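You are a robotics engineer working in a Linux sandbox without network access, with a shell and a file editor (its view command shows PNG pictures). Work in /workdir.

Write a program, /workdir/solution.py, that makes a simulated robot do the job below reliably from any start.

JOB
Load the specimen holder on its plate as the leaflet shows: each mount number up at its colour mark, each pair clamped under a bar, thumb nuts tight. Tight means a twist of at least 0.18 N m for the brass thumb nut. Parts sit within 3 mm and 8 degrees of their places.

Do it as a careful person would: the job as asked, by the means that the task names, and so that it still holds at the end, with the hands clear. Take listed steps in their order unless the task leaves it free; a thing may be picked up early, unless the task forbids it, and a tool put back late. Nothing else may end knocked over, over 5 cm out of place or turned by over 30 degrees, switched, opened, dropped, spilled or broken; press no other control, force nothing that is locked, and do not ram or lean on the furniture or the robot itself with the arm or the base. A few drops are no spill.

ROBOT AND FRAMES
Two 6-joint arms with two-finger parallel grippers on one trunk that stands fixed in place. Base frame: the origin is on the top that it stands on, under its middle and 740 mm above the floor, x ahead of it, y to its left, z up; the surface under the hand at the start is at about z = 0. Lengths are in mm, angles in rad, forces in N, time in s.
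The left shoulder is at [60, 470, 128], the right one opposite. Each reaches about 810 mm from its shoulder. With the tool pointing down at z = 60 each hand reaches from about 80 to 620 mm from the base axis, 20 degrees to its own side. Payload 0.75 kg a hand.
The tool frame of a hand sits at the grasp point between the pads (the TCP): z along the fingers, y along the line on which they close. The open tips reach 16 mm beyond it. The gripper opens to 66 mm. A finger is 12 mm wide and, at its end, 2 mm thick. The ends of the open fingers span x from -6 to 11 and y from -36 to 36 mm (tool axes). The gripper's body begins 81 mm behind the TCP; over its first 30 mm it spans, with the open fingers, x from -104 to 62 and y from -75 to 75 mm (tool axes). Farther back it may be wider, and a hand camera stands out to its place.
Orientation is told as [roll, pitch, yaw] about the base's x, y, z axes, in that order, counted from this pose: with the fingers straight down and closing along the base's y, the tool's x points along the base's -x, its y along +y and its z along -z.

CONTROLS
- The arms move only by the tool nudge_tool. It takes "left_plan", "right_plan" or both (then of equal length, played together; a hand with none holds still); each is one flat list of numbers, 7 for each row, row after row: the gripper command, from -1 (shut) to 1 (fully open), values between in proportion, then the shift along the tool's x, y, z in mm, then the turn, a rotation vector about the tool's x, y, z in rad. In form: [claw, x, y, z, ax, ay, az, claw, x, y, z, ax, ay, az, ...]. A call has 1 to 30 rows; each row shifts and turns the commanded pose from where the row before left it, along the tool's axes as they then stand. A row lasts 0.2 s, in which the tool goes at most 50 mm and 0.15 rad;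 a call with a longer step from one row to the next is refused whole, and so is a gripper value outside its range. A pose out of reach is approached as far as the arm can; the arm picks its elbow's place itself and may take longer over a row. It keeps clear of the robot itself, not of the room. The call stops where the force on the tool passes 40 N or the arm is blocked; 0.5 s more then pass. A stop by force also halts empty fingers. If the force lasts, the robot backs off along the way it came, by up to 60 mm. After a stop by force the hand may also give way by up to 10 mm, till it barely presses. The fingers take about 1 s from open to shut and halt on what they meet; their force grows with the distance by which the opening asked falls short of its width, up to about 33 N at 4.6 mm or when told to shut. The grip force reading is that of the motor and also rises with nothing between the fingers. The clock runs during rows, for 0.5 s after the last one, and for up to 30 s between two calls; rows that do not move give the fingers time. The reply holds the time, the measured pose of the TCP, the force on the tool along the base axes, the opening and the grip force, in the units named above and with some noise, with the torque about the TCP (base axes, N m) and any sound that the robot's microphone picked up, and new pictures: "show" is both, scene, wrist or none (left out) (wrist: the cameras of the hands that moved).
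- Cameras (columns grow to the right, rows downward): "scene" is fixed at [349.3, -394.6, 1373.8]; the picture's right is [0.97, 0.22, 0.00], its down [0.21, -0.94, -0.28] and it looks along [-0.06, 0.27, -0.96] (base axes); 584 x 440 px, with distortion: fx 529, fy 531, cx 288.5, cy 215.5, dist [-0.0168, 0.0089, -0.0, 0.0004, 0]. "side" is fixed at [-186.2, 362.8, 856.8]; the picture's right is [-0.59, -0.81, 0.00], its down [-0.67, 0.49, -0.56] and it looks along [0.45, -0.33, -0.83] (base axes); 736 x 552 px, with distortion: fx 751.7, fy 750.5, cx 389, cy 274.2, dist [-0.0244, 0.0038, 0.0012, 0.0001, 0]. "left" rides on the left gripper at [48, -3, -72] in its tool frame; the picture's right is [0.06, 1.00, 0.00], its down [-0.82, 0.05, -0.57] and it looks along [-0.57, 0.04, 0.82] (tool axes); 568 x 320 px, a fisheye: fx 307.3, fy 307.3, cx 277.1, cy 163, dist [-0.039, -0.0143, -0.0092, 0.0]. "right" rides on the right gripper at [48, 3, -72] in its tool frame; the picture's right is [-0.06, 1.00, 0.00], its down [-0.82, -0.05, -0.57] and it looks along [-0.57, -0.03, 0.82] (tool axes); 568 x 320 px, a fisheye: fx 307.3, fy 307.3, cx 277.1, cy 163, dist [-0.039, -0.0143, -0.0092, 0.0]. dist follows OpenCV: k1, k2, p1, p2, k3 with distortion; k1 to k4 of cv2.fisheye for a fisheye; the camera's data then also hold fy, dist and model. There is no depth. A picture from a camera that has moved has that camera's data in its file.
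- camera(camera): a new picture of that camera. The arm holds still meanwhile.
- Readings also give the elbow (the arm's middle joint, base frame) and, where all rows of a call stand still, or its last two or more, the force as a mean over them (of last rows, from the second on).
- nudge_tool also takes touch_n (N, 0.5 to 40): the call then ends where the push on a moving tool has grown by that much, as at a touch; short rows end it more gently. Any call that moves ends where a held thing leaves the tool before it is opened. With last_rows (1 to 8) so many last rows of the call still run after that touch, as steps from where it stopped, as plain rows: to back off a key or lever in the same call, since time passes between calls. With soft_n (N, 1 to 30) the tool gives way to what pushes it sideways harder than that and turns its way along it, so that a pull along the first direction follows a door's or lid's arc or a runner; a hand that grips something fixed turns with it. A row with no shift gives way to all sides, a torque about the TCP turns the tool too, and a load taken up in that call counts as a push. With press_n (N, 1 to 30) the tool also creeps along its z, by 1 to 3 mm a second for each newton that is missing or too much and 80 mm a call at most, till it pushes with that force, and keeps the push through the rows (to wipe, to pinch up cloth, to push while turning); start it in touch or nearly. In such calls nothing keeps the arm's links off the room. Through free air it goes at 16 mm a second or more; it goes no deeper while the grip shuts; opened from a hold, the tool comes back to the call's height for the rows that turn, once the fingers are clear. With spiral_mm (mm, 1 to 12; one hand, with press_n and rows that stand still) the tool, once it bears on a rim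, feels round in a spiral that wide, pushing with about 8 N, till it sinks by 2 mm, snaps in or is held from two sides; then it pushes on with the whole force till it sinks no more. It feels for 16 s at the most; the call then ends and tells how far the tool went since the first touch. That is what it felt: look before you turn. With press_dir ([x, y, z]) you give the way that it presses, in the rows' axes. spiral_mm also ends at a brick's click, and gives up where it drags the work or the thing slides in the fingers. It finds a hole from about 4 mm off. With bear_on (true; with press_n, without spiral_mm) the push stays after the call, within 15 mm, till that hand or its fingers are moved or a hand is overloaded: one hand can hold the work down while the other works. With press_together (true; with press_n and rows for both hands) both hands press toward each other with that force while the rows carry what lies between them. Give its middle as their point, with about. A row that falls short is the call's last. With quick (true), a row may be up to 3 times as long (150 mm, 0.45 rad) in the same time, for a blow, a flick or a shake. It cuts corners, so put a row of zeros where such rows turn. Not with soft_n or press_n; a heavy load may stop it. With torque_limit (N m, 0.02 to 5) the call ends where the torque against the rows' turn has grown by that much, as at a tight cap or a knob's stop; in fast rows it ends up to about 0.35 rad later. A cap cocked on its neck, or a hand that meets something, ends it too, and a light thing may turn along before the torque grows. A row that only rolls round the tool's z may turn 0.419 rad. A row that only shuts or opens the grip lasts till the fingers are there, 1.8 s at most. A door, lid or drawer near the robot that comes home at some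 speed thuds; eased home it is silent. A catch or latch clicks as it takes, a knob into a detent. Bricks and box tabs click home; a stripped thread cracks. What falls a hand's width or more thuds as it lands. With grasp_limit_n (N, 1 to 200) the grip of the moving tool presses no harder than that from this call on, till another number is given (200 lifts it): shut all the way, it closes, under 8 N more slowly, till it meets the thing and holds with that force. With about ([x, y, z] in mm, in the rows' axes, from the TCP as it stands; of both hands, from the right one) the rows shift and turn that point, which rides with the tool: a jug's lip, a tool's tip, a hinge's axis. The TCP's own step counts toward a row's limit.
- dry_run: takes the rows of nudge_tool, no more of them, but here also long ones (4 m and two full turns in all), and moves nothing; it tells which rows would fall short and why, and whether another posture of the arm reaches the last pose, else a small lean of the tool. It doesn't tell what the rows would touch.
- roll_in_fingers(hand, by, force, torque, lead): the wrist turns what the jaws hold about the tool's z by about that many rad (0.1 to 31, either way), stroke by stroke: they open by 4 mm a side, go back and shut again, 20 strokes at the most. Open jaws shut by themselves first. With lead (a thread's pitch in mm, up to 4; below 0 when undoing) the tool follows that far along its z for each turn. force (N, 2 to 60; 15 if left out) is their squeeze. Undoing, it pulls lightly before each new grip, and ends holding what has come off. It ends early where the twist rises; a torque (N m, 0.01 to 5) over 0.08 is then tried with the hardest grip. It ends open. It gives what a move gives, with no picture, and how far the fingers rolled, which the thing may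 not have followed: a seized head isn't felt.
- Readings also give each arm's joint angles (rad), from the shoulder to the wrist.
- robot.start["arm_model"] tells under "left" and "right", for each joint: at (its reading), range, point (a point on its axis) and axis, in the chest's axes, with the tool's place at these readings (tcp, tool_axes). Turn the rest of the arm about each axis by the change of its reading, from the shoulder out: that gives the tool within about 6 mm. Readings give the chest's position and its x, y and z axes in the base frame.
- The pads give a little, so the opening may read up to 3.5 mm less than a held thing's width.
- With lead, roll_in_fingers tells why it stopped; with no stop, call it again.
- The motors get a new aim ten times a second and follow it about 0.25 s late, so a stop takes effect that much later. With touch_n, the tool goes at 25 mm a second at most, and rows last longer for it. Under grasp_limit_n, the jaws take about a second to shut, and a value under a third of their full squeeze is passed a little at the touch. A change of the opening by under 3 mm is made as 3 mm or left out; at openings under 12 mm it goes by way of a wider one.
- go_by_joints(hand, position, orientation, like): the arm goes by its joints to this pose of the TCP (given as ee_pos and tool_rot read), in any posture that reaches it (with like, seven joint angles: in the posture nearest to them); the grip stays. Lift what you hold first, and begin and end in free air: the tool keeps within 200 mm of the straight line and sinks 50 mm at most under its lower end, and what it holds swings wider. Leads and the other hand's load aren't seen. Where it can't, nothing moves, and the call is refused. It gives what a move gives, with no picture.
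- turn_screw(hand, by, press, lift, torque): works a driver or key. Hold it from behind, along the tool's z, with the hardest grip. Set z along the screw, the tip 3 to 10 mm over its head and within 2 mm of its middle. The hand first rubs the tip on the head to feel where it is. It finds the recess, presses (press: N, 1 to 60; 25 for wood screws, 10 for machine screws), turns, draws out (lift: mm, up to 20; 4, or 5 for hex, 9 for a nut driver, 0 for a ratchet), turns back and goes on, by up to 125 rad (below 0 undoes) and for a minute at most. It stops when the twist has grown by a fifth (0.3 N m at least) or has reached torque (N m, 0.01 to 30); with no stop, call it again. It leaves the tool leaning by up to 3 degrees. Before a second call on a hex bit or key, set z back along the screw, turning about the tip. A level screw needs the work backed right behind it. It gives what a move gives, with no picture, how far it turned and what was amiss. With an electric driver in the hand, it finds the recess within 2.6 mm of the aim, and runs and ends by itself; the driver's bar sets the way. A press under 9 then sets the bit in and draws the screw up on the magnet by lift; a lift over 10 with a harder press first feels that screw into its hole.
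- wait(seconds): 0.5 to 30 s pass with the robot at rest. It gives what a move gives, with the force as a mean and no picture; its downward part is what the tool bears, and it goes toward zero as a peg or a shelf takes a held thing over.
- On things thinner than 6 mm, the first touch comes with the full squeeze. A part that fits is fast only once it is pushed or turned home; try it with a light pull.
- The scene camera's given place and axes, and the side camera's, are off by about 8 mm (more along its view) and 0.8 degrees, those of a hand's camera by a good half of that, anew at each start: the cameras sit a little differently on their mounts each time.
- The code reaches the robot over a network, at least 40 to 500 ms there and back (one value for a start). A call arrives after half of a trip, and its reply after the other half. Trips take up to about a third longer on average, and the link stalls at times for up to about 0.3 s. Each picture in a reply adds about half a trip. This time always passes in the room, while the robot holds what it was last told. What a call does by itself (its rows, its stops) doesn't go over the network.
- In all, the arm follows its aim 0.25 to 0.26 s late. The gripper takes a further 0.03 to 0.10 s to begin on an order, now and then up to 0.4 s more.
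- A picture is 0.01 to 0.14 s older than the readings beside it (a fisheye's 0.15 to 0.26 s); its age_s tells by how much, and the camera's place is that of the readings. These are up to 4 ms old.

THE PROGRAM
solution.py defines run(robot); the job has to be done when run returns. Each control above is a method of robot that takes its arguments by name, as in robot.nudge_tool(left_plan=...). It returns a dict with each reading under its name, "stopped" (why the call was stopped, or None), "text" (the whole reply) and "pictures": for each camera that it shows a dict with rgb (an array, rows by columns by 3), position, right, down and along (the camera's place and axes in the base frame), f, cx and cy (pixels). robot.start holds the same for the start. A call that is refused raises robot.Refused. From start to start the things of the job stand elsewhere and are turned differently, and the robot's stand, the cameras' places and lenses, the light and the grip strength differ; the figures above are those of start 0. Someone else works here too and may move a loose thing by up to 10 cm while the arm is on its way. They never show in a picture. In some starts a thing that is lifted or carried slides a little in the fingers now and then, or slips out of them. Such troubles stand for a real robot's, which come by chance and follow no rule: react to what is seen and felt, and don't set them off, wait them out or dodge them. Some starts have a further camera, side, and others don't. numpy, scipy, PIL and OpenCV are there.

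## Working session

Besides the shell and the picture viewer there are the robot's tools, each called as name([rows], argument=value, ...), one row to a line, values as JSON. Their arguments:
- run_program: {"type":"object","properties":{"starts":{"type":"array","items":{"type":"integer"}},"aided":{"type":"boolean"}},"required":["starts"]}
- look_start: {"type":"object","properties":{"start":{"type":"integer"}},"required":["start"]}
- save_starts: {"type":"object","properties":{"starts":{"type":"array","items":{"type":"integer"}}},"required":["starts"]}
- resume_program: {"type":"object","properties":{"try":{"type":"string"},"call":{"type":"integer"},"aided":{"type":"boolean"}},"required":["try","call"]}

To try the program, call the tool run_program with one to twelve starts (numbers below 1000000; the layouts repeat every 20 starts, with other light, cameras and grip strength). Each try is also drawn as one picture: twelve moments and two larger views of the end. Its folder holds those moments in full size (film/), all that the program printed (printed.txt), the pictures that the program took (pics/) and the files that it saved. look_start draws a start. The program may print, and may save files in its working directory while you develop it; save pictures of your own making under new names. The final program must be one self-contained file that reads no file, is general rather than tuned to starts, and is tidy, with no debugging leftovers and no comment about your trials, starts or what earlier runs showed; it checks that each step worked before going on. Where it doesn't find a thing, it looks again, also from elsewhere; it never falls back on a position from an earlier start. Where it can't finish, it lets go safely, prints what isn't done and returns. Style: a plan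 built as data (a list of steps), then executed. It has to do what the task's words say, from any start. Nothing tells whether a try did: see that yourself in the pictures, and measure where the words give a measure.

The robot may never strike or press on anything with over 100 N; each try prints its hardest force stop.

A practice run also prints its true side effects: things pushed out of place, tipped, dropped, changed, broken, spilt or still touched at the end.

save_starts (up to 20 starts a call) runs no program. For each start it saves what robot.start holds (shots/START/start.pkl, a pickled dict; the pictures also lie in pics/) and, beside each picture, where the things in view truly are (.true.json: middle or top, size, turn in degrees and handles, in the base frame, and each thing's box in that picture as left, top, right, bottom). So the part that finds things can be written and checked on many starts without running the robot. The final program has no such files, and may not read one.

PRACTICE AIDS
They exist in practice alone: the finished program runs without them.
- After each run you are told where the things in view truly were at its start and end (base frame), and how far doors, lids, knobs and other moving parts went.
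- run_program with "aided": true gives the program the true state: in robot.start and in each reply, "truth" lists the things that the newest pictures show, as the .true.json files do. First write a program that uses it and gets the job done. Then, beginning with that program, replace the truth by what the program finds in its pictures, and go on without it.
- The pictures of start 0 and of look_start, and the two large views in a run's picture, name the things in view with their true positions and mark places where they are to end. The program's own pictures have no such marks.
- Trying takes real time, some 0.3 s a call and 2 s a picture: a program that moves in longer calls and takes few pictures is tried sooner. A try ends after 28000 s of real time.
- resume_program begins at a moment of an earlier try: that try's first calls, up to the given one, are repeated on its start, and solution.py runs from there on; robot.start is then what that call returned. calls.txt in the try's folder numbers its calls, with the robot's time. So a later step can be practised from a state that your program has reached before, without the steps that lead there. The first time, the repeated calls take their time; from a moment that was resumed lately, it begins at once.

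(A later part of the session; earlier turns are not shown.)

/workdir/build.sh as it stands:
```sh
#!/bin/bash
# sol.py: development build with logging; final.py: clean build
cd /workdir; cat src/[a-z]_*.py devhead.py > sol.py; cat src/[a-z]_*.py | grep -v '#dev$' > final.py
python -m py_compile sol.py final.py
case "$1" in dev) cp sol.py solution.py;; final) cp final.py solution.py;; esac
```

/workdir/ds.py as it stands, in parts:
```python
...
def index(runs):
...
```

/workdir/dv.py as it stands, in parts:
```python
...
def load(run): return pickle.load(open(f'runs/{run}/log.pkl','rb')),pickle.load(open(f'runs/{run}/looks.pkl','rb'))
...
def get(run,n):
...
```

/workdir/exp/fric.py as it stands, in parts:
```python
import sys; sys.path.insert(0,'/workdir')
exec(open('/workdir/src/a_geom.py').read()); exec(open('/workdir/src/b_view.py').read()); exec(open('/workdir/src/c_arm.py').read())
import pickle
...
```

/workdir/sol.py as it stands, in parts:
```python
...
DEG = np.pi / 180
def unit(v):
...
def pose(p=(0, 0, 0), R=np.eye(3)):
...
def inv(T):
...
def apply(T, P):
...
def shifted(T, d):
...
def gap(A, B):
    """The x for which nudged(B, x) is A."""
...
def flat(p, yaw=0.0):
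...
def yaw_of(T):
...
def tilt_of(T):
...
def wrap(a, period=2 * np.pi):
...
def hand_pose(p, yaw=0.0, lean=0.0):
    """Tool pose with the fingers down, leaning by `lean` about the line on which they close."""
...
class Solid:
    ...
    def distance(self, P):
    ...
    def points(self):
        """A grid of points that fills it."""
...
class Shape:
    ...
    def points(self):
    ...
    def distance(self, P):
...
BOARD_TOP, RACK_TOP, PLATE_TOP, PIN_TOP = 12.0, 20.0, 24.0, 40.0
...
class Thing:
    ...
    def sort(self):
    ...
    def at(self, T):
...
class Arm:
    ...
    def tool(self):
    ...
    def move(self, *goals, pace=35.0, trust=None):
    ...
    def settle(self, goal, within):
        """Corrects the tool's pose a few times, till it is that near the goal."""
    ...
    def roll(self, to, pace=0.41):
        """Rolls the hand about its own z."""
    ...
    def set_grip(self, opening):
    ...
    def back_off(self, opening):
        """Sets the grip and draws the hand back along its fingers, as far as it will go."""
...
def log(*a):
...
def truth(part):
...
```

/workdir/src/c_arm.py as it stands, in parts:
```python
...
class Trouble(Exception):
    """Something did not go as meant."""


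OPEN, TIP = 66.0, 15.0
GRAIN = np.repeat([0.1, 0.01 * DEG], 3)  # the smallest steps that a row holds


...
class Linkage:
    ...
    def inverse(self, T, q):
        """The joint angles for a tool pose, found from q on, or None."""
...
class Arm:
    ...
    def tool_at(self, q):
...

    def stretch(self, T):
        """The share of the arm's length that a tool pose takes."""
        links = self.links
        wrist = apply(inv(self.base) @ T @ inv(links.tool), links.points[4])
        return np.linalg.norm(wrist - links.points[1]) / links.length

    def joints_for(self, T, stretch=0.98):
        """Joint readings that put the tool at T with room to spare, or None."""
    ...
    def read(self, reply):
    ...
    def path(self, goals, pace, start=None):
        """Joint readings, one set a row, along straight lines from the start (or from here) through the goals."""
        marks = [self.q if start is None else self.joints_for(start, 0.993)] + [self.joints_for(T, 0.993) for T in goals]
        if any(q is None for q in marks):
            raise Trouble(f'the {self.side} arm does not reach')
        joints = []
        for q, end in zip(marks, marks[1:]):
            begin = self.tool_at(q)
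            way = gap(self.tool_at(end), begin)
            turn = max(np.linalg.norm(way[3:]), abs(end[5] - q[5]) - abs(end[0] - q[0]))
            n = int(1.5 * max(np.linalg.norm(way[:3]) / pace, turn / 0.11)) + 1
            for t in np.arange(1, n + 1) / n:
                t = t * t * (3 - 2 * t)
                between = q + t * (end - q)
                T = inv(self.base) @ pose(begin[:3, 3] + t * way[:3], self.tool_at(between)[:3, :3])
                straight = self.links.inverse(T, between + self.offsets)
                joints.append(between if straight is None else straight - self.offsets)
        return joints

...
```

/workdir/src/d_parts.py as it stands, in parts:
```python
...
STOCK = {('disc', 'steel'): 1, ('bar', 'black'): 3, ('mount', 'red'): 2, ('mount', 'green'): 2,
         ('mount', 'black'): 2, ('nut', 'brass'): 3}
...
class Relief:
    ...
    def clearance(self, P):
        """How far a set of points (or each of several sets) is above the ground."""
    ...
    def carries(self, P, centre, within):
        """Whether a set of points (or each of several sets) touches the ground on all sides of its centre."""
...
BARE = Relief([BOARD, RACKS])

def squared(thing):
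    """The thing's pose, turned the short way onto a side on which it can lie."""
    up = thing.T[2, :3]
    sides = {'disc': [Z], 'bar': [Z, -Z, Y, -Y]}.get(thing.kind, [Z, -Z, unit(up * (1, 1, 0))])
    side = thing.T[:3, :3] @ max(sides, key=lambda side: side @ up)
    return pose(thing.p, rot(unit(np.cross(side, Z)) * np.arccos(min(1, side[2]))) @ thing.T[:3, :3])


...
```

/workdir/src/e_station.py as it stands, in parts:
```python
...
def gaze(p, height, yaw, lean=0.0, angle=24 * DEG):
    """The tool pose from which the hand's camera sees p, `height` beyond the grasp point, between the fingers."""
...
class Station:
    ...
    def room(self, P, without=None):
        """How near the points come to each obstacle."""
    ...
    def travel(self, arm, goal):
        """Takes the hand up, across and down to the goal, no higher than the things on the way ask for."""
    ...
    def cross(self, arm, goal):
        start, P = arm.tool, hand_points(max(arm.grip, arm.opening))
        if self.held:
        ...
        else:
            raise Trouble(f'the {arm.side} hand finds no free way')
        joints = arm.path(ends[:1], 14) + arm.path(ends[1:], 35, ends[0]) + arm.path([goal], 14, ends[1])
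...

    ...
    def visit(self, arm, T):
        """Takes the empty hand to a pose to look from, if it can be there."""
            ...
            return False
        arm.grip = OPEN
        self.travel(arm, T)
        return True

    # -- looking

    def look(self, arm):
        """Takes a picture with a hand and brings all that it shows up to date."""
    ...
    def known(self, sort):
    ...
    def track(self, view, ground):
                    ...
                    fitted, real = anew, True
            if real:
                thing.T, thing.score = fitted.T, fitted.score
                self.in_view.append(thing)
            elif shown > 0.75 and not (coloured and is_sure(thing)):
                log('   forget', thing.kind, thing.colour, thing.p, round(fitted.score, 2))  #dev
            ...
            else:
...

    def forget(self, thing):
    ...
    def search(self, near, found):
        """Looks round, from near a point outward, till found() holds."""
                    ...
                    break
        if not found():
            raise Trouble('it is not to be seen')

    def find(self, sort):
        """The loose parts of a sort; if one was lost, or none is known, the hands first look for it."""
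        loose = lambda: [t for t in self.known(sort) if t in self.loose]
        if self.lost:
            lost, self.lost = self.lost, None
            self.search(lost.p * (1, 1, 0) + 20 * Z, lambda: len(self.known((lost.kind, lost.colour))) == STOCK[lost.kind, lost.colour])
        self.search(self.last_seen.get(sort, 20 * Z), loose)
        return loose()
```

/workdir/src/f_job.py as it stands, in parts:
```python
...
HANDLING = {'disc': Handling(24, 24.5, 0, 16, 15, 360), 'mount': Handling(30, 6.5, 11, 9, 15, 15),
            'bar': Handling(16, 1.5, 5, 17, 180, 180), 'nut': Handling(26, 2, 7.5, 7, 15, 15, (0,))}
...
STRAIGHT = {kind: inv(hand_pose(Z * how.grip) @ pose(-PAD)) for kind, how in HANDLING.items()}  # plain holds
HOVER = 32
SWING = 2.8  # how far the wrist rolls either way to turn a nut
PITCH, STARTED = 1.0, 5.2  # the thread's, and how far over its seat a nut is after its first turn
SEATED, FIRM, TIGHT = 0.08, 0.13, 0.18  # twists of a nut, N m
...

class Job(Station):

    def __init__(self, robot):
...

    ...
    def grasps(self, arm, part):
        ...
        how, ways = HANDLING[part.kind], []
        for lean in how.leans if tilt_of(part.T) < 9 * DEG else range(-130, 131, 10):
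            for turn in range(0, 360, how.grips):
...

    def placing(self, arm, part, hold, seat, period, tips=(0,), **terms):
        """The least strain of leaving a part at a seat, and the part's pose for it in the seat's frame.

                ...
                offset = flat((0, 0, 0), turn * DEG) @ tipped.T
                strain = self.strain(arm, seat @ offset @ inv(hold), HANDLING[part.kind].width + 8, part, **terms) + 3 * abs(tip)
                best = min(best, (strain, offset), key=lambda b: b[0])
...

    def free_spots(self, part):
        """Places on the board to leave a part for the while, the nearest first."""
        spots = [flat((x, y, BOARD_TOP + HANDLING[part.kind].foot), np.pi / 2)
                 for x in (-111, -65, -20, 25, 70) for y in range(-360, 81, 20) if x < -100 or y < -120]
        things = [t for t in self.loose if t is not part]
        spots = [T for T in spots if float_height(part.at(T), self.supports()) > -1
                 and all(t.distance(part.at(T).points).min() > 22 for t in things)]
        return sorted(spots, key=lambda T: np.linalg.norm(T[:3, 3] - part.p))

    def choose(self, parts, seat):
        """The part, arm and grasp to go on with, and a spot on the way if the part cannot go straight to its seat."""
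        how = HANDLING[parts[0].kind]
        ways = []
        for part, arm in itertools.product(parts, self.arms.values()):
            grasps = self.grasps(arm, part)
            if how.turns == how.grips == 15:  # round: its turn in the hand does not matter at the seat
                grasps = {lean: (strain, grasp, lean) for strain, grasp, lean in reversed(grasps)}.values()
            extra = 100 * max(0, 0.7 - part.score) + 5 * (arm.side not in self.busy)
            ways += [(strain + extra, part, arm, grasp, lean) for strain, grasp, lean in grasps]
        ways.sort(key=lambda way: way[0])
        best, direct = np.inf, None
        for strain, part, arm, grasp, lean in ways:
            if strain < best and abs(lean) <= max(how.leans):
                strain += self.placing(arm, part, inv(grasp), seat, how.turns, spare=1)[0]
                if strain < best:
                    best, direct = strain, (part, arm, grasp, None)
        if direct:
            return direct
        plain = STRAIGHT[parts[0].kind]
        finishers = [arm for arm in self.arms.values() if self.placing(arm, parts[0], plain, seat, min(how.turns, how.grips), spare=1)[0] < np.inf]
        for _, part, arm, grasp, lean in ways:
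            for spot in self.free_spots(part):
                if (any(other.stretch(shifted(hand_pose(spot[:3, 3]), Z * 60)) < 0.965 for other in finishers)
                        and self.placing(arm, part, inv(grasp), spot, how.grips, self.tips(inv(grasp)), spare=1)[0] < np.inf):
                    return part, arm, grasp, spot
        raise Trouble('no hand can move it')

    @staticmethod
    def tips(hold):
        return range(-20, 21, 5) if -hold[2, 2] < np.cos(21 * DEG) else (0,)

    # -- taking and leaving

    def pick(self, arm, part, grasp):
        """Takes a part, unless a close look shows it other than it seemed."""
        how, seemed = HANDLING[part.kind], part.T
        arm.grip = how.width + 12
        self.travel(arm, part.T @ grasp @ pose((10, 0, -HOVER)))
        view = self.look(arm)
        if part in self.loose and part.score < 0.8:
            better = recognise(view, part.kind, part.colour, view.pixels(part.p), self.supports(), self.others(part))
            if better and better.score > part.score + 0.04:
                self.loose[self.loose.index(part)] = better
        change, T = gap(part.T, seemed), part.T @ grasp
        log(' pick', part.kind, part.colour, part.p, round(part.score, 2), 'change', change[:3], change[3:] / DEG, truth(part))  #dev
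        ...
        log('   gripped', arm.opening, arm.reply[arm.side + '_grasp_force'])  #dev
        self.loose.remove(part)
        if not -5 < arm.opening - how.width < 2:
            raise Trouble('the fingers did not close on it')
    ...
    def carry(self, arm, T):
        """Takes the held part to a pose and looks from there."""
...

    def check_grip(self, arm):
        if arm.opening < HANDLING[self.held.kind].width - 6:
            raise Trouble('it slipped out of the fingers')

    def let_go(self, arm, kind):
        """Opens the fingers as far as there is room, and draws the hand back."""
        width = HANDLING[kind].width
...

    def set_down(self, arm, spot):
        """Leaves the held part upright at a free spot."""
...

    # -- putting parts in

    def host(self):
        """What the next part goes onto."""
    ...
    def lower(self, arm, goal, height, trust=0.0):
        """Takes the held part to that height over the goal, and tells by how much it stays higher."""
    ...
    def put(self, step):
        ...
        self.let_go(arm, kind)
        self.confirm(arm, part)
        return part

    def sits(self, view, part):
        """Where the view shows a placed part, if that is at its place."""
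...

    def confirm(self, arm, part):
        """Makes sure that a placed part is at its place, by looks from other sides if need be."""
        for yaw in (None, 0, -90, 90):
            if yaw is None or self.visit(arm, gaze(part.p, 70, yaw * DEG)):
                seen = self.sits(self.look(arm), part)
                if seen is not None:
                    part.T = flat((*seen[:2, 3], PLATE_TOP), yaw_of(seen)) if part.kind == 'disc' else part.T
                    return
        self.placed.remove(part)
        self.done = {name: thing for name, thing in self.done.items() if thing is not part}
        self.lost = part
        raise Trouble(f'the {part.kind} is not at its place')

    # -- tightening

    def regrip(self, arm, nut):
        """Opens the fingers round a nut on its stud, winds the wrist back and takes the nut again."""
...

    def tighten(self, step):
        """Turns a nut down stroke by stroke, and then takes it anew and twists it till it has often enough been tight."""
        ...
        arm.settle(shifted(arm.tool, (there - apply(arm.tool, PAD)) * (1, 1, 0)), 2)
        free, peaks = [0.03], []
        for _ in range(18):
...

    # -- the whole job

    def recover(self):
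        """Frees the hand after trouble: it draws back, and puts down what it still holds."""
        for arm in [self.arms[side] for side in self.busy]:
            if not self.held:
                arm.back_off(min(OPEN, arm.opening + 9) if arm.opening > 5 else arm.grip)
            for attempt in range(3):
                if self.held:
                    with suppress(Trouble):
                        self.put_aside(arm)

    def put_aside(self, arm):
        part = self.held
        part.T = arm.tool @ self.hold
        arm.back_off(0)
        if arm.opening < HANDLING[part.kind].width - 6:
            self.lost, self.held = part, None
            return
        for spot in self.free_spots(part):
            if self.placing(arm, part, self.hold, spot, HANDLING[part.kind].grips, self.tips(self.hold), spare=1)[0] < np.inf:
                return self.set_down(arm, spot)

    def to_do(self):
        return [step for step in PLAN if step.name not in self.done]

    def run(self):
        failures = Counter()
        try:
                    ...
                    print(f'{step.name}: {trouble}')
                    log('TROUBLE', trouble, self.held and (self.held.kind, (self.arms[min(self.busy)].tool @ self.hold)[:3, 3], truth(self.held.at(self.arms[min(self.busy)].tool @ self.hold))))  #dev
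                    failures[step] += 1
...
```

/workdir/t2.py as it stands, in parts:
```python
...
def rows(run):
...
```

```bash
cd /workdir && python t3.py 022_start18 021_start2 019_start0 019_start4 019_start5 2>&1 | cut -c1-200 | head -60; cat t2.py; cat runs/022_start18/printed.txt | head
```

```text
start18 370 F33 T 17 18 23 20 26 29 32 35 32 30 28 | x 0.0 0.3 0.7 0.8 0.8 1.3 1.3 1.3 1.4 1.5 2.1 | y 0.6 gap 24.4
start18 386 F33 T 22 17 13 21 | x -0.2 -0.3 -0.6 -1.1 | y -0.7 gap 24.4
start18 395 F33 T 24 22 15 15 | x -0.1 -0.2 -0.2 -0.4 | y -0.5 gap 24.4
start18 405 F33 T 28 21 16 18 | x -0.2 -0.8 -0.7 -0.7 | y -0.2 gap 24.4
start18 527 F33 T 20 22 25 26 32 31 22 20 | x 0.0 0.1 0.4 0.6 0.9 1.0 1.0 0.8 | y -0.5 gap 24.7
start18 550 F33 T 22 14 17 27 31 33 27 21 20 | x -0.1 -0.1 -0.3 -0.4 -0.5 -0.7 -0.7 -0.6 -1.6 | y -0.5 gap 24.7
start18 563 F33 T 24 21 19 19 | x 0.8 1.3 1.1 0.9 | y 0.2 gap 24.4
start18 571 F33 T 29 24 23 13 | x 0.1 0.0 -0.0 -0.1 | y 0.1 gap 24.4
start18 700 F33 T 10 14 22 21 20 21 | x -0.0 -0.1 -0.1 -0.2 -0.3 -0.6 | y 0.6 gap 24.7
start18 723 F33 T 28 28 28 33 21 13 18 | x 0.3 0.7 1.1 1.5 1.1 1.9 1.3 | y 0.9 gap 24.4
start18 734 F34 T 25 28 32 24 24 18 | x -0.2 -0.5 -0.9 -1.6 -0.9 -1.5 | y -0.2 gap 24.4
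start18 745 F33 T 27 24 40 40 43 13 18 26 | x 0.8 1.6 1.9 2.2 2.5 3.2 4.3 4.7 | y 0.9 gap 23.4
Traceback (most recent call last):
  File "/workdir/t3.py", line 5, in <module>
    for n,side,p,e,R,r in list(rows(run))+[(0,'left',np.ones((1,7)),0,0,0)]:
                          ~~~~^^^^^^^^^^^
  File "/workdir/t2.py", line 4, in rows
    log=load(run)[0]
        ~~~~^^^^^
  File "/workdir/dv.py", line 6, in load
    def load(run): return pickle.load(open(f'runs/{run}/log.pkl','rb')),pickle.load(open(f'runs/{run}/looks.pkl','rb'))
                                      ~~~~^^^^^^^^^^^^^^^^^^^^^^^^^^^^
FileNotFoundError: [Errno 2] No such file or directory: 'runs/021_start2/log.pkl'
from dv import *
import sys
def rows(run):
    log=load(run)[0]
    for name,k,r in log[1:]:
        if name=='nudge_tool':
            side='right' if 'right_plan' in k else 'left'; p=np.array(k[side+'_plan']).reshape(-1,7)
            roll,pitch,yaw=r[side+'_tool_rot']; R=rot(Z*yaw)@rot(Y*pitch)@rot(X*roll)@DOWN
            yield r['n'],side,p,np.array(r[side+'_ee_pos']),R,r
if __name__=='__main__':
  for n,side,p,e,R,r in rows(sys.argv[1]):
    if int(sys.argv[2])<=n<=int(sys.argv[3]):
        T=r.get('truth',[]); d=[t['centre'][:2] for t in T if 'disc' in t['name']]
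        print(n,len(p),'g %.2f'%p[0,0],p[:,1:4].sum(0),'%.2f'%p[:,6].sum(),e,r[side+'_joint angles'][6],'F',np.array(r[side+'_ft_force']),r[side+'_torque'][2],r[side+'_finger_gap'],d)
```

```bash
cd /workdir && cat > t4.py <<'EOF'
from t2 import *
run=sys.argv[1]
for n,side,p,e,R,r in rows(run):
    if int(sys.argv[2])<=n<=int(sys.argv[3]):
        T=[t for t in r.get('truth',[]) if 'nut' in t['name']]
        t=min(T,key=lambda t:np.linalg.norm(np.array(t['centre'][:2])-e[:2])) if T else None
        print(n,'g%.1f'%p[0,0],'roll %.2f'%p[:,6].sum(),'q %.2f'%r[side+'_joint angles'][6],'T %.2f'%r[side+'_torque'][2],t and (t['centre'],t['yaw']))
EOF
python t4.py 022_start18 374 412; grep -v "^$" runs/022_start18/printed.txt | head -5; ls runs/022_start18
```

```text
374 g-1.0 roll 0.07 q -1.89 T 0.26 ([281.0, -35.0, 66.0], 35.0)
375 g-1.0 roll 0.06 q -1.83 T 0.23 ([281.0, -35.0, 66.0], 32.0)
376 g-1.0 roll 0.06 q -1.77 T 0.29 ([281.0, -35.0, 66.0], 30.0)
377 g-1.0 roll 0.06 q -1.71 T 0.32 ([281.0, -35.0, 66.0], 29.0)
378 g-1.0 roll 0.06 q -1.66 T 0.35 ([281.0, -35.0, 66.0], 26.0)
379 g-1.0 roll 0.05 q -1.61 T 0.38 ([281.0, -35.0, 66.0], 24.0)
380 g-1.0 roll 0.05 q -1.56 T 0.35 ([281.0, -35.0, 66.0], 23.0)
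381 g-1.0 roll 0.05 q -1.51 T 0.33 ([281.0, -35.0, 66.0], 22.0)
382 g-1.0 roll 0.06 q -1.45 T 0.31 ([281.0, -35.0, 66.0], 21.0)
383 g0.1 roll 0.00 q -1.41 T -0.04 ([281.0, -35.0, 66.0], 21.0)
384 g0.1 roll -1.39 q -2.80 T 0.01 ([281.0, -35.0, 66.0], 21.0)
385 g0.1 roll -0.00 q -2.80 T -0.01 ([281.0, -35.0, 66.0], 21.0)
386 g-1.0 roll 0.00 q -2.80 T 0.01 ([281.0, -35.0, 66.0], 22.0)
387 g-1.0 roll 0.20 q -2.64 T 0.25 ([281.0, -35.0, 66.0], 21.0)
388 g-1.0 roll 0.06 q -2.57 T 0.20 ([281.0, -35.0, 66.0], 21.0)
389 g-1.0 roll 0.07 q -2.49 T 0.16 ([281.0, -35.0, 66.0], 21.0)
390 g-1.0 roll 0.08 q -2.42 T 0.24 ([281.0, -35.0, 66.0], 21.0)
391 g0.1 roll 0.00 q -2.40 T 0.00 ([281.0, -35.0, 66.0], 21.0)
392 g0.1 roll -0.41 q -2.80 T 0.00 ([281.0, -35.0, 66.0], 21.0)
393 g0.1 roll 0.01 q -2.79 T -0.06 ([281.0, -35.0, 66.0], 21.0)
394 g0.1 roll -0.00 q -2.80 T -0.02 ([281.0, -35.0, 66.0], 21.0)
395 g-1.0 roll 0.00 q -2.80 T 0.00 ([281.0, -35.0, 66.0], 21.0)
396 g-1.0 roll 0.20 q -2.64 T 0.27 ([281.0, -35.0, 66.0], 20.0)
397 g-1.0 roll 0.06 q -2.57 T 0.25 ([281.0, -35.0, 66.0], 20.0)
398 g-1.0 roll 0.07 q -2.50 T 0.18 ([281.0, -35.0, 66.0], 20.0)
399 g-1.0 roll 0.07 q -2.43 T 0.18 ([281.0, -35.0, 66.0], 20.0)
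400 g0.1 roll 0.00 q -2.40 T -0.01 ([281.0, -35.0, 66.0], 20.0)
401 g0.1 roll -0.40 q -2.79 T 0.02 ([281.0, -35.0, 66.0], 20.0)
402 g0.1 roll 0.00 q -2.80 T -0.01 ([281.0, -35.0, 66.0], 20.0)
403 g0.1 roll 0.00 q -2.80 T 0.00 ([281.0, -35.0, 66.0], 20.0)
404 g0.1 roll 0.00 q -2.79 T -0.01 ([281.0, -35.0, 66.0], 20.0)
405 g-1.0 roll 0.00 q -2.79 T 0.01 ([281.0, -35.0, 66.0], 20.0)
406 g-1.0 roll 0.20 q -2.63 T 0.31 ([281.0, -35.0, 66.0], 19.0)
407 g-1.0 roll 0.06 q -2.56 T 0.24 ([281.0, -35.0, 66.0], 19.0)
408 g-1.0 roll 0.07 q -2.49 T 0.19 ([281.0, -35.0, 66.0], 19.0)
409 g-1.0 roll 0.07 q -2.42 T 0.21 ([281.0, -35.0, 66.0], 19.0)
410 g0.2 roll 0.00 q -2.40 T 0.01 ([281.0, -35.0, 66.0], 19.0)
411 g0.2 roll -0.01 q -2.40 T -0.03 ([281.0, -35.0, 66.0], 19.0)
calls.txt
film
film.png
log.pkl
looks.pkl
out.txt
pics
printed.txt
snaps.pkl
solution.py
```

```bash
cd /workdir && cp -r src bak/src_024 && python - <<'EOF'
import re
def sub(path, a, b, n=1):
    s=open(path).read(); assert s.count(a)>=1, (path,a); assert n!=1 or s.count(a)==1,(path,a,s.count(a)); open(path,'w').write(s.replace(a,b))
C='src/c_arm.py'
sub(C,'''    """Something did not go as meant."""
''','''    """Something did not go as meant."""


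class NoWay(Trouble):
    """A move was not begun, for want of reach or room."""
''')
sub(C,'''    def stretch(self, T):
        """The share of the arm's length that a tool pose takes."""
        links = self.links
        wrist = apply(inv(self.base) @ T @ inv(links.tool), links.points[4])
        return np.linalg.norm(wrist - links.points[1]) / links.length
''','''    def span(self, T):
        """The line from the shoulder to the wrist, with the tool at T."""
        return apply(T @ inv(self.links.tool), self.links.points[4]) - apply(self.base, self.links.points[1])

    def stretch(self, T):
        """The share of the arm's length that a tool pose takes."""
        return np.linalg.norm(self.span(T)) / self.links.length

    def drawn_in(self, T):
        """The tool pose, moved level toward the shoulder as far as the arm needs."""
        span = self.span(T)
        most = np.sqrt(max((0.992 * self.links.length) ** 2 - span[2] ** 2, 0))
        return shifted(T, -unit(span * (1, 1, 0)) * max(0, np.linalg.norm(span[:2]) - most))
''')
sub(C,'''        marks = [self.q if start is None else self.joints_for(start, 0.993)] + [self.joints_for(T, 0.993) for T in goals]
        if any(q is None for q in marks):
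            raise Trouble(f'the {self.side} arm does not reach')
        joints = []
        for q, end in zip(marks, marks[1:]):
            begin = self.tool_at(q)
            way = gap(self.tool_at(end), begin)
''','''        poses = [self.tool if start is None else start, *goals]
        marks = [self.q if T is poses[0] and start is None else self.joints_for(self.drawn_in(T), 1) for T in poses]
        if any(q is None for q in marks):
            raise NoWay(f'the {self.side} arm does not reach')
        joints = []
        for q, end, begin, goal in zip(marks, marks[1:], poses, goals):
            way = gap(goal, begin)
''')
sub(C,'''                T = inv(self.base) @ pose(begin[:3, 3] + t * way[:3], self.tool_at(between)[:3, :3])
                straight = self.links.inverse(T, between + self.offsets)
''','''                T = self.drawn_in(pose(begin[:3, 3] + t * way[:3], self.tool_at(between)[:3, :3]))
                straight = self.links.inverse(inv(self.base) @ T, between + self.offsets)
''')
E='src/e_station.py'
sub(E,"raise Trouble(f'the {arm.side} hand finds no free way')","raise NoWay(f'the {arm.side} hand finds no free way')")
sub(E,'''        arm.grip = OPEN
        self.travel(arm, T)
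        return True
''','''        arm.grip = OPEN
        with suppress(NoWay):
            self.travel(arm, T)
            return True
        return False
''')
EOF
cat dv.py; python - <<'EOF'
import json,glob
for s in (3,14,15,16):
    T=json.load(open(glob.glob(f'/workdir/shots/{s}/pics/*scene*.true.json')[0]))
    T=T if isinstance(T,list) else T.get('things',T)
    for t in T: 
        if s==3 or t.get('tilt',0)>2 or t['centre'][2]<18: print(s,{k:v for k,v in t.items() if k!='box'})
EOF
```

```text
"""Rebuilds the view and known things of a recorded look."""
from u1 import *
from rec import fill
import functools
@functools.cache
def load(run): return pickle.load(open(f'runs/{run}/log.pkl','rb')),pickle.load(open(f'runs/{run}/looks.pkl','rb'))
def mk(ts):
    return [Thing(k,SHAPES[k],T,c,s) for k,c,T,s in ts]
def get(run,n):
    log,looks=load(run); n=max(k for k in looks if k<=n); L=looks[n]
    r=fill('runs/'+run,next(r for _,_,r in log[1:] if r.get('n')==n))
    v=View(r['pictures'][L['side']],L['T']); v.wood=L['wood']; v.L=L; v.n=n
    for s in(-1,1): v.cover(apply(L['tool'],finger_outline(s,L['opening'])))
    return v,mk(L['loose']),mk(L['placed']),mk(L['held'])
def before(run,n):
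    looks=load(run)[1]; L=looks[max(k for k in looks if k<n)]; return mk(L['loose']),mk(L['placed'])
def logs(v,P):
    r,g,b=np.moveaxis(np.log(v.sample(v.pixels(P[None]))[0]+0.003)-v.wood,-1,0); return np.c_[r-g,b-g,(r+g+b)/3]
def truths(run,n):
    log=load(run)[0]; y0={1:65,16:65,13:15}.get(int(run.split('start')[-1].split('_')[0])%20,-35)
    r=next(r for _,_,r in log[1:] if r.get('n')==n)
    return [(t['name'],np.array(t['centre'])-(320,y0,0),t['yaw'],t['tilt']) for t in r.get('truth',[]) if 'yaw' in t]
class Fake:
    def __init__(s,start): s.start=start
def job_at(run,n,key=None):
    job=Job(Fake(load(run)[0][0][2]))
    if key: looks=load(run)[1]; restore(job,looks[max(k for k in looks if k<=n)][key])
    else: restore(job,pickle.load(open(f'runs/{run}/snaps.pkl','rb'))[n])
    DEV['echo']=True
    return job
3 {'name': 'six-place holder disc', 'centre': [320.0, 160.0, 41.0], 'size': [138.0, 138.0, 42.0], 'yaw': -90.0, 'tilt': 0, 'foot_top_z': [20.0, 62.0]}
3 {'name': 'red bolt section mount', 'centre': [264.0, -168.0, 23.0], 'size': [30.0, 30.0, 22.0], 'yaw': -166.0, 'tilt': 0, 'foot_top_z': [12.0, 34.0]}
3 {'name': 'red bolt section mount', 'centre': [427.0, -307.0, 23.0], 'size': [30.0, 30.0, 22.0], 'yaw': 118.0, 'tilt': 0, 'foot_top_z': [12.0, 34.0]}
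3 {'name': 'mount clamp bar', 'centre': [265.0, 300.0, 25.0], 'size': [66.0, 16.0, 10.0], 'yaw': -90.0, 'tilt': 0, 'foot_top_z': [20.0, 30.0]}
3 {'name': 'green bolt section mount', 'centre': [359.0, -206.0, 23.0], 'size': [30.0, 30.0, 22.0], 'yaw': 12.0, 'tilt': 0, 'foot_top_z': [12.0, 34.0]}
3 {'name': 'green bolt section mount', 'centre': [305.0, -309.0, 23.0], 'size': [30.0, 30.0, 22.0], 'yaw': -115.0, 'tilt': 0, 'foot_top_z': [12.0, 34.0]}
3 {'name': 'mount clamp bar', 'centre': [320.0, 300.0, 25.0], 'size': [66.0, 16.0, 10.0], 'yaw': -90.0, 'tilt': 0, 'foot_top_z': [20.0, 30.0]}
3 {'name': 'black bolt section mount', 'centre': [366.0, -157.0, 23.0], 'size': [30.0, 30.0, 22.0], 'yaw': -7.0, 'tilt': 0, 'foot_top_z': [12.0, 34.0]}
3 {'name': 'black bolt section mount', 'centre': [296.0, -226.0, 23.0], 'size': [30.0, 30.0, 22.0], 'yaw': -77.0, 'tilt': 0, 'foot_top_z': [12.0, 34.0]}
3 {'name': 'mount clamp bar', 'centre': [375.0, 300.0, 25.0], 'size': [66.0, 16.0, 10.0], 'yaw': -90.0, 'tilt': 0, 'foot_top_z': [20.0, 30.0]}
3 {'name': 'brass thumb nut', 'centre': [214.0, -372.0, 20.0], 'size': [26.0, 26.0, 15.0], 'yaw': -61.0, 'tilt': 0, 'foot_top_z': [12.0, 27.0]}
3 {'name': 'brass thumb nut', 'centre': [336.0, -393.0, 20.0], 'size': [26.0, 26.0, 15.0], 'yaw': 100.0, 'tilt': 0, 'foot_top_z': [12.0, 27.0]}
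3 {'name': 'brass thumb nut', 'centre': [409.0, -448.0, 13.0], 'size': [26.0, 26.0, 15.0], 'yaw': -2.0, 'tilt': 90, 'foot_top_z': [-5.0, 31.0]}
3 {'name': 'loading plate', 'centre': [320.0, -35.0, 26.0], 'size': [160.0, 160.0, 28.0], 'yaw': -90.0, 'tilt': 0, 'foot_top_z': [12.0, 40.0]}
3 {'name': 'specimen holder work board', 'centre': [310.0, -35.0, 10.0], 'size': [800.0, 260.0, 20.0], 'yaw': -90.0, 'tilt': 0, 'foot_top_z': [0.0, 20.0]}
3 {'name': 'specimen holder leaflet', 'centre': [545.0, -35.0, 133.0], 'size': [420.0, 193.0, 265.0], 'yaw': -90.0, 'tilt': 0, 'foot_top_z': [0.0, 265.0]}
14 {'name': 'red bolt section mount', 'centre': [455.0, -301.0, 11.0], 'size': [30.0, 30.0, 22.0], 'yaw': 29.0, 'tilt': 0, 'foot_top_z': [0.0, 22.0]}
14 {'name': 'brass thumb nut', 'centre': [451.0, -425.0, 10.0], 'size': [26.0, 26.0, 15.0], 'yaw': 93.0, 'tilt': 28, 'foot_top_z': [-3.0, 23.0]}
14 {'name': 'specimen holder work board', 'centre': [310.0, -35.0, 10.0], 'size': [800.0, 260.0, 20.0], 'yaw': -90.0, 'tilt': 0, 'foot_top_z': [0.0, 20.0]}
15 {'name': 'red bolt section mount', 'centre': [452.0, -320.0, 17.0], 'size': [30.0, 30.0, 22.0], 'yaw': -116.0, 'tilt': 36, 'foot_top_z': [-4.0, 38.0]}
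15 {'name': 'brass thumb nut', 'centre': [451.0, -434.0, 10.0], 'size': [26.0, 26.0, 15.0], 'yaw': -88.0, 'tilt': 27, 'foot_top_z': [-3.0, 23.0]}
15 {'name': 'specimen holder work board', 'centre': [310.0, -35.0, 10.0], 'size': [800.0, 260.0, 20.0], 'yaw': -90.0, 'tilt': 0, 'foot_top_z': [0.0, 20.0]}
16 {'name': 'red bolt section mount', 'centre': [453.0, -228.0, 17.0], 'size': [30.0, 30.0, 22.0], 'yaw': 38.0, 'tilt': 33, 'foot_top_z': [-4.0, 37.0]}
16 {'name': 'brass thumb nut', 'centre': [442.0, -350.0, 13.0], 'size': [26.0, 26.0, 15.0], 'yaw': -167.0, 'tilt': 90, 'foot_top_z': [-4.0, 29.0]}
16 {'name': 'specimen holder work board', 'centre': [310.0, 65.0, 10.0], 'size': [800.0, 260.0, 20.0], 'yaw': -90.0, 'tilt': 0, 'foot_top_z': [0.0, 20.0]}
```

```bash
cd /workdir && python - <<'EOF'
def sub(path, a, b, n=1):
    s=open(path).read(); assert s.count(a)>=1, (path,a); assert n!=1 or s.count(a)==1,(path,a,s.count(a)); open(path,'w').write(s.replace(a,b))
def between(path, a, b, new):
    s=open(path).read(); i=s.index(a); j=s.index(b,i); open(path,'w').write(s[:i]+new+s[j:])
F='src/f_job.py'
between(F,'    def free_spots(self, part):','    # -- taking and leaving','''    def free_spots(self, part):
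        """Upright poses at which a part may be left for the while, the nearest first."""
        foot, things = HANDLING[part.kind].foot, [t for t in self.loose if t is not part]
        spots = [flat((x, y, BOARD_TOP + foot), np.pi / 2)
                 for x in (-111, -65, -20, 25, 70) for y in range(-360, 81, 20) if x < -100 or y < -120]
        spots = [T for T in spots + [flat((0, 195, RACK_TOP + foot))] * (part.kind == 'disc')
                 if BARE.clearance(part.at(T).points) > -1 and BARE.carries(part.at(T).points, T[:3, 3], 1)
                 and all(t.distance(part.at(T).points).min() > (8 if part.kind == 'disc' else 22) for t in things)]
        return sorted(spots, key=lambda T: np.linalg.norm(T[:3, 3] - part.p))

    def stopover(self, arm, part, hold, takers, spare=0, bound=np.inf):
        """The least strain of leaving a part where one of the takers reaches it, with the spot, if it is under the bound.

        A part that is held askew is left tipped, so that it falls upright; one that is upside down is laid on its side.
        """
        best = bound, None
        for spot in self.free_spots(part):
            stretch = min((other.stretch(shifted(hand_pose(spot[:3, 3]), Z * 60)) for other in takers), default=0)
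            cost = np.linalg.norm(spot[:3, 3] - part.p) / 12 + 900 * max(0, stretch - 0.93)
            if stretch < 0.97 and cost < best[0] and (spot[0, 3] > -100 or tips(hold) == (0,)):
                cost += self.placing(arm, part, hold, spot, HANDLING[part.kind].grips, tips(hold), spare=spare)[0]
                best = min(best, (cost, spot), key=lambda b: b[0])
        return best

    def takers(self, part, seat):
        """The arms that can put an upright part into a seat."""
        how = HANDLING[part.kind]
        return [arm for arm in self.arms.values()
                if self.placing(arm, part, STRAIGHT[part.kind], seat, min(how.turns, how.grips), spare=1)[0] < np.inf]

    def choose(self, parts, seat):
        """The part, arm and grasp to go on with, and whether it can go straight to its seat; None if there is no way."""
        how = HANDLING[parts[0].kind]
        ways = []
        for part, arm in itertools.product(parts, self.arms.values()):
            grasps = self.grasps(arm, part)
            if how.turns == how.grips == 15:  # round: its turn in the hand does not matter at the seat
                grasps = {lean: (strain, grasp, lean) for strain, grasp, lean in reversed(grasps)}.values()
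            extra = 100 * max(0, 0.7 - part.score) + 500 * part.doubted + 5 * (arm.side not in self.busy)
            ways += [(strain + extra, part, arm, grasp, lean) for strain, grasp, lean in grasps]
        ways.sort(key=lambda way: way[0])
        best, choice = np.inf, None
        for strain, part, arm, grasp, lean in ways:
            if strain < best and abs(lean) <= max(how.leans):
                strain += self.placing(arm, part, inv(grasp), seat, how.turns, spare=1)[0]
                if strain < best:
                    best, choice = strain, (part, arm, grasp, True)
        takers = [] if choice else self.takers(parts[0], seat)
        for strain, part, arm, grasp, lean in ways * bool(takers):
            if strain < best:
                onward = takers if tips(inv(grasp)) == (0,) else []
                cost, spot = self.stopover(arm, part, inv(grasp), onward, 1, best - strain)
                if spot is not None:
                    best, choice = strain + cost, (part, arm, grasp, False)
        return choice

''')
between(F,'    def pick(self, arm, part, grasp):','        change, T = gap(part.T, seemed)','''    def pick(self, arm, part, grasp):
        """Takes a part, unless a close look shows it other than it seemed."""
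        how, seemed = HANDLING[part.kind], part.T
        for attempt in range(2):
            arm.grip = how.width + 12
            self.travel(arm, seemed @ grasp @ pose((10, 0, -HOVER)))
            self.look(arm)
            if attempt or part in self.in_view or part not in self.loose:
                break
            self.search(part.p, lambda: part in self.in_view or part not in self.loose)
''')
sub(F,'''        self.loose.remove(part)
        if not -5 <''','''        self.forget(part)
        if not -5 <''')
between(F,'    def check_grip(self, arm):','    def let_go(self, arm, kind):','''    def check_grip(self, arm):
        if arm.opening < HANDLING[self.held.kind].width - 6:
            self.lost, self.held = self.held.at(arm.tool @ self.hold), None
            raise Trouble('it slipped out of the fingers')

''')
between(F,'    def set_down(self, arm, spot):','    # -- putting parts in','''    def set_down(self, arm, takers=()):
        """Leaves the held part at a free spot."""
        part, how, spot = self.held, HANDLING[self.held.kind], None
        for attempt in range(4):
            offset = None if spot is None else self.placing(arm, part, self.hold, spot, how.grips, tips(self.hold))[1]
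            if offset is not None and all(t.distance(part.at(spot).points).min() > 6 for t in self.loose):
                break
            spot = self.stopover(arm, part, self.hold, takers if tips(self.hold) == (0,) else [], 0.5)[1]
            if spot is None:
                raise Trouble('there is no room to put it down')
            offset = self.placing(arm, part, self.hold, spot, how.grips, tips(self.hold))[1]
            self.carry(arm, shifted(spot @ offset, Z * 22))
        for height in (8, 3, -1.5):
            lag = self.lower(arm, spot @ offset, height, 0.5 * (height > 0))
            self.check_grip(arm)
            if lag > 6:
                raise Trouble('something is in the way')
        part.T = arm.tool @ self.hold
        log(' set down', part.p, round(tilt_of(part.T) / DEG), truth(part))  #dev
        part.T = squared(part, 40 * DEG)
        part.T, self.held = shifted(part.T, -Z * BARE.clearance(part.points)), None
        self.loose.append(part)
        self.let_go(arm, part.kind)
        self.look(arm)

    def fetch(self, step):
        """Gets a part for this step into a hand that can put it in its seat."""
        for leg in range(10):
            parts, seat = self.find(step.sort), self.host().T @ step.seat
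            choice = self.choose(parts, seat)
            if choice is None:
                for part in parts:
                    part.doubted = True
                break
            part, arm, grasp, straight = choice
            log('choose', arm.side, part.p, round(tilt_of(part.T) / DEG), 'hand', round(180 - tilt_of(part.T @ grasp) / DEG), 'lean', round(180 - tilt_of(grasp) / DEG), straight)  #dev
            if self.pick(arm, part, grasp):
                if straight:
                    return arm
                self.set_down(arm, self.takers(part, seat))
        raise Trouble('it cannot be got hold of')

''')
sub(F,'''class Job(Station):
''','''def tips(hold):
    """The angles from upright (degrees) at which a part in this hold may be left."""
    lean = 180 - tilt_of(hold) / DEG
    return (0,) if lean < 21 else range(-30, 31, 5) if lean < 105 else (-100, -90, -80, 80, 90, 100)


class Job(Station):
''')
sub(F,"range(-130, 131, 10):","range(-180, 180, 10):")
sub(F,"**terms) + 3 * abs(tip)","**terms)\n                strain += 3 * abs(wrap(tip, 90))")
between(F,'    def regrip(self, arm, nut):','    def tighten(self, step):','''    def regrip(self, arm, nut, spot):
        """Opens the fingers round a nut on its stud, winds the wrist back and takes the nut again at a spot of the pads."""
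        how = HANDLING['nut']
        arm.set_grip(how.width + 9)
        around = lambda spot: hand_pose(nut + Z * how.grip, yaw_of(arm.tool) + np.pi) @ pose(-spot)
        if np.linalg.norm(gap(around(ON_AXIS), arm.tool)[:2]) > 3:
            arm.move(around(ON_AXIS), pace=8)
        arm.roll(-SWING)
        T = around(spot)
        arm.move(T, pace=8)
        arm.settle(T, 1.3)
        log('   regrip', gap(arm.tool, T)[:3])  #dev
        arm.set_grip(0)
        if not -4 < arm.opening - how.width < 2:
            raise Trouble('the fingers did not close on the nut')

    def run_down(self, arm, free):
        """Turns the gripped nut as far as the wrist goes, and tells if it came to a stop before that.

        The twists of the nut running free are gathered in free, as the wrist's own friction.
        """
        twist = 0.0
        for _ in range(60):
            arm.roll(min(arm.wrist + (0.1 if twist > SEATED else 0.41), SWING))
            twist = arm.twist - np.median(free)
            free += [arm.twist] * bool(twist < SEATED)
            if twist > FIRM or arm.wrist > SWING - 0.1:
                log('   run down', round(arm.wrist, 2), round(twist, 2), round(np.median(free), 3), arm.reply[arm.side + '_ft_force'], arm.opening, arm.reply[arm.side + '_grasp_force'])  #dev
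                return twist > FIRM
        raise Trouble('the wrist does not turn')

    def wrench(self, arm, friction):
        """Twists the gripped nut till the twist grows no more or the pads wander, and tells the most it was."""
        twists, start = [], arm.tool
        while len(twists) < 12 and np.linalg.norm(gap(arm.tool, start)[:2]) < 2.5:
            arm.roll(arm.wrist + (0.08 if twists else 0.18))
            twists.append(arm.twist - friction)
            if max(twists) > FIRM and np.argmax(twists) < len(twists) - 2:
                break
        log('   wrench', np.array(twists), gap(arm.tool, start)[:3] @ arm.tool[:3, :3], arm.reply[arm.side + '_ft_force'], arm.opening)  #dev
        return max(twists)

''')
between(F,'        free, peaks = [0.03], []','    # -- the whole job','''        free, peaks, seated = [0.03], [], False
        for _ in range(22):
            self.regrip(arm, there + Z * (nut.p[2] - seat[2, 3]), MID_PAD if seated else ON_AXIS)
            if seated:
                peaks.append(self.wrench(arm, np.median(free)))
                seated = max(peaks[-2:]) > FIRM
            else:
                seated = self.run_down(arm, free)
            log('     ', round(nut.p[2] - seat[2, 3], 1), truth(nut))  #dev
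            nut.T = shifted(nut.T, -Z * min(PITCH * (arm.wrist + SWING) / (2 * np.pi), nut.p[2] - seat[2, 3]))
            if sum(peak > TIGHT + 0.03 for peak in peaks) > 2 or sum(peak > FIRM for peak in peaks) > 7:
                break
        self.let_go(arm, 'nut')
        if max(peaks, default=0) < TIGHT:
            raise Trouble('the nut does not get tight')
        nut.T = seat
        if not self.confirm(arm, nut):
            raise Trouble('the nut is not down on its bar')
        return nut

''')
sub(F,"HOVER = 32\n","ON_AXIS, MID_PAD = np.array([0, 0, 11.5]), np.array([2.2, 0, 11])  # such spots to spin a nut, and to twist it hard\nHOVER = 32\n")
sub(F,'''        self.confirm(arm, part)
        return part
''','''        if not self.confirm(arm, part):
            self.placed.remove(part)
            self.lost = part
            raise Trouble('it is not at its place')
        return part
''')
between(F,'    def confirm(self, arm, part):','    # -- tightening','''    def confirm(self, arm, part):
        """Whether a placed part is at its place, by looks from other sides if need be."""
        for yaw in (None, 0, -90, 90):
            if yaw is None or self.visit(arm, gaze(part.p, 70, yaw * DEG)):
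                seen = self.sits(self.look(arm), part)
                if seen is not None:
                    part.T = flat((*seen[:2, 3], PLATE_TOP), yaw_of(seen)) if part.kind == 'disc' else part.T
                    return True
        return False

''')
between(F,'    def recover(self):','    def to_do(self):','''    def recover(self):
        """Frees the hand after trouble: it draws back, and puts down what it still holds."""
        for arm in [self.arms[side] for side in self.busy]:
            arm.back_off(arm.grip if self.held or arm.opening < 5 else min(OPEN, arm.opening + 9))
            for attempt in range(3):
                if self.held:
                    with suppress(Trouble):
                        self.check_grip(arm)
                        self.held.T = arm.tool @ self.hold
                        self.set_down(arm)
            if self.held:
                self.abandon(arm)

    def abandon(self, arm):
        """Lowers the held part onto whatever is under it, and leaves it there."""
        part, self.held = self.held, None
        with suppress(Trouble):
            for _ in range(60):
                goal = shifted(arm.tool, -4 * Z)
                arm.move(goal, trust=0)
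                if arm.tool[2, 3] > goal[2, 3] + 3:
                    break
        self.lost = part.at(arm.tool @ self.hold)
        arm.back_off(HANDLING[part.kind].width + 9)

''')
sub(F,"log('TROUBLE', trouble, self.held and (self.held.kind, (self.arms[min(self.busy)].tool @ self.hold)[:3, 3], truth(self.held.at(self.arms[min(self.busy)].tool @ self.hold))))  #dev","log('TROUBLE', trouble, self.lost and (self.lost.p, truth(self.lost)))  #dev")
D='src/d_parts.py'
sub(D,'''def squared(thing):
    """The thing's pose, turned the short way onto a side on which it can lie."""''','''def squared(thing):
    """The thing's pose, turned the short way onto a side on which it can lie."""''')
sub(F,"squared(part, 40 * DEG)","squared(part)")
E='src/e_station.py'
sub(E,'''            if real:
                thing.T, thing.score = fitted.T, fitted.score
''','''            if real:
                thing.doubted &= np.all(np.abs(gap(fitted.T, thing.T)[:5]) < (3, 3, 3, 8 * DEG, 8 * DEG))
                thing.T, thing.score = fitted.T, fitted.score
''')
between(E,'        if not found():\n            raise Trouble','XXXX' if 0 else '    def find(self, sort):','''        if not found():
            self.leniency = min(self.leniency + 0.05, 0.1)
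            raise Trouble('it is not to be seen')

''')
s=open(E).read(); i=s.index('    def find(self, sort):')
s=s[:i]+'''    def find(self, sort):
        """The loose parts of a sort; if one was lost, or none is surely known, the hands first look for it."""
        loose = lambda: [t for t in self.known(sort) if t in self.loose]
        if self.lost:
            lost, self.lost = self.lost, None
            self.search(lost.p * (1, 1, 0) + 20 * Z, lambda: len(self.known(lost.sort)) == STOCK[lost.sort])
        self.search(self.last_seen.get(sort, 20 * Z), lambda: not all(t.doubted for t in loose()))
        return loose()
'''
open(E,'w').write(s)
EOF
./build.sh dev; sed -n '/def placing/,/def free_spots/p' src/f_job.py
```

```text
    def placing(self, arm, part, hold, seat, period, tips=(0,), **terms):
        """The least strain of leaving a part at a seat, and the part's pose for it in the seat's frame.

        It may be turned by any multiple of the period, and tipped about the closing line by one of the given angles.
        """
        best, foot = (np.inf, None), HANDLING[part.kind].foot
        for tip in tips:
            tipped = part.at(pose(R=rot(hold[1, :3] * tip * DEG)))
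            tipped.T[2, 3] = -foot - tipped.points[:, 2].min()
            for turn in range(0, 360, period):
                offset = flat((0, 0, 0), turn * DEG) @ tipped.T
                strain = self.strain(arm, seat @ offset @ inv(hold), HANDLING[part.kind].width + 8, part, **terms)
                strain += 3 * abs(wrap(tip, 90))
                best = min(best, (strain, offset), key=lambda b: b[0])
        return best

    def free_spots(self, part):
```

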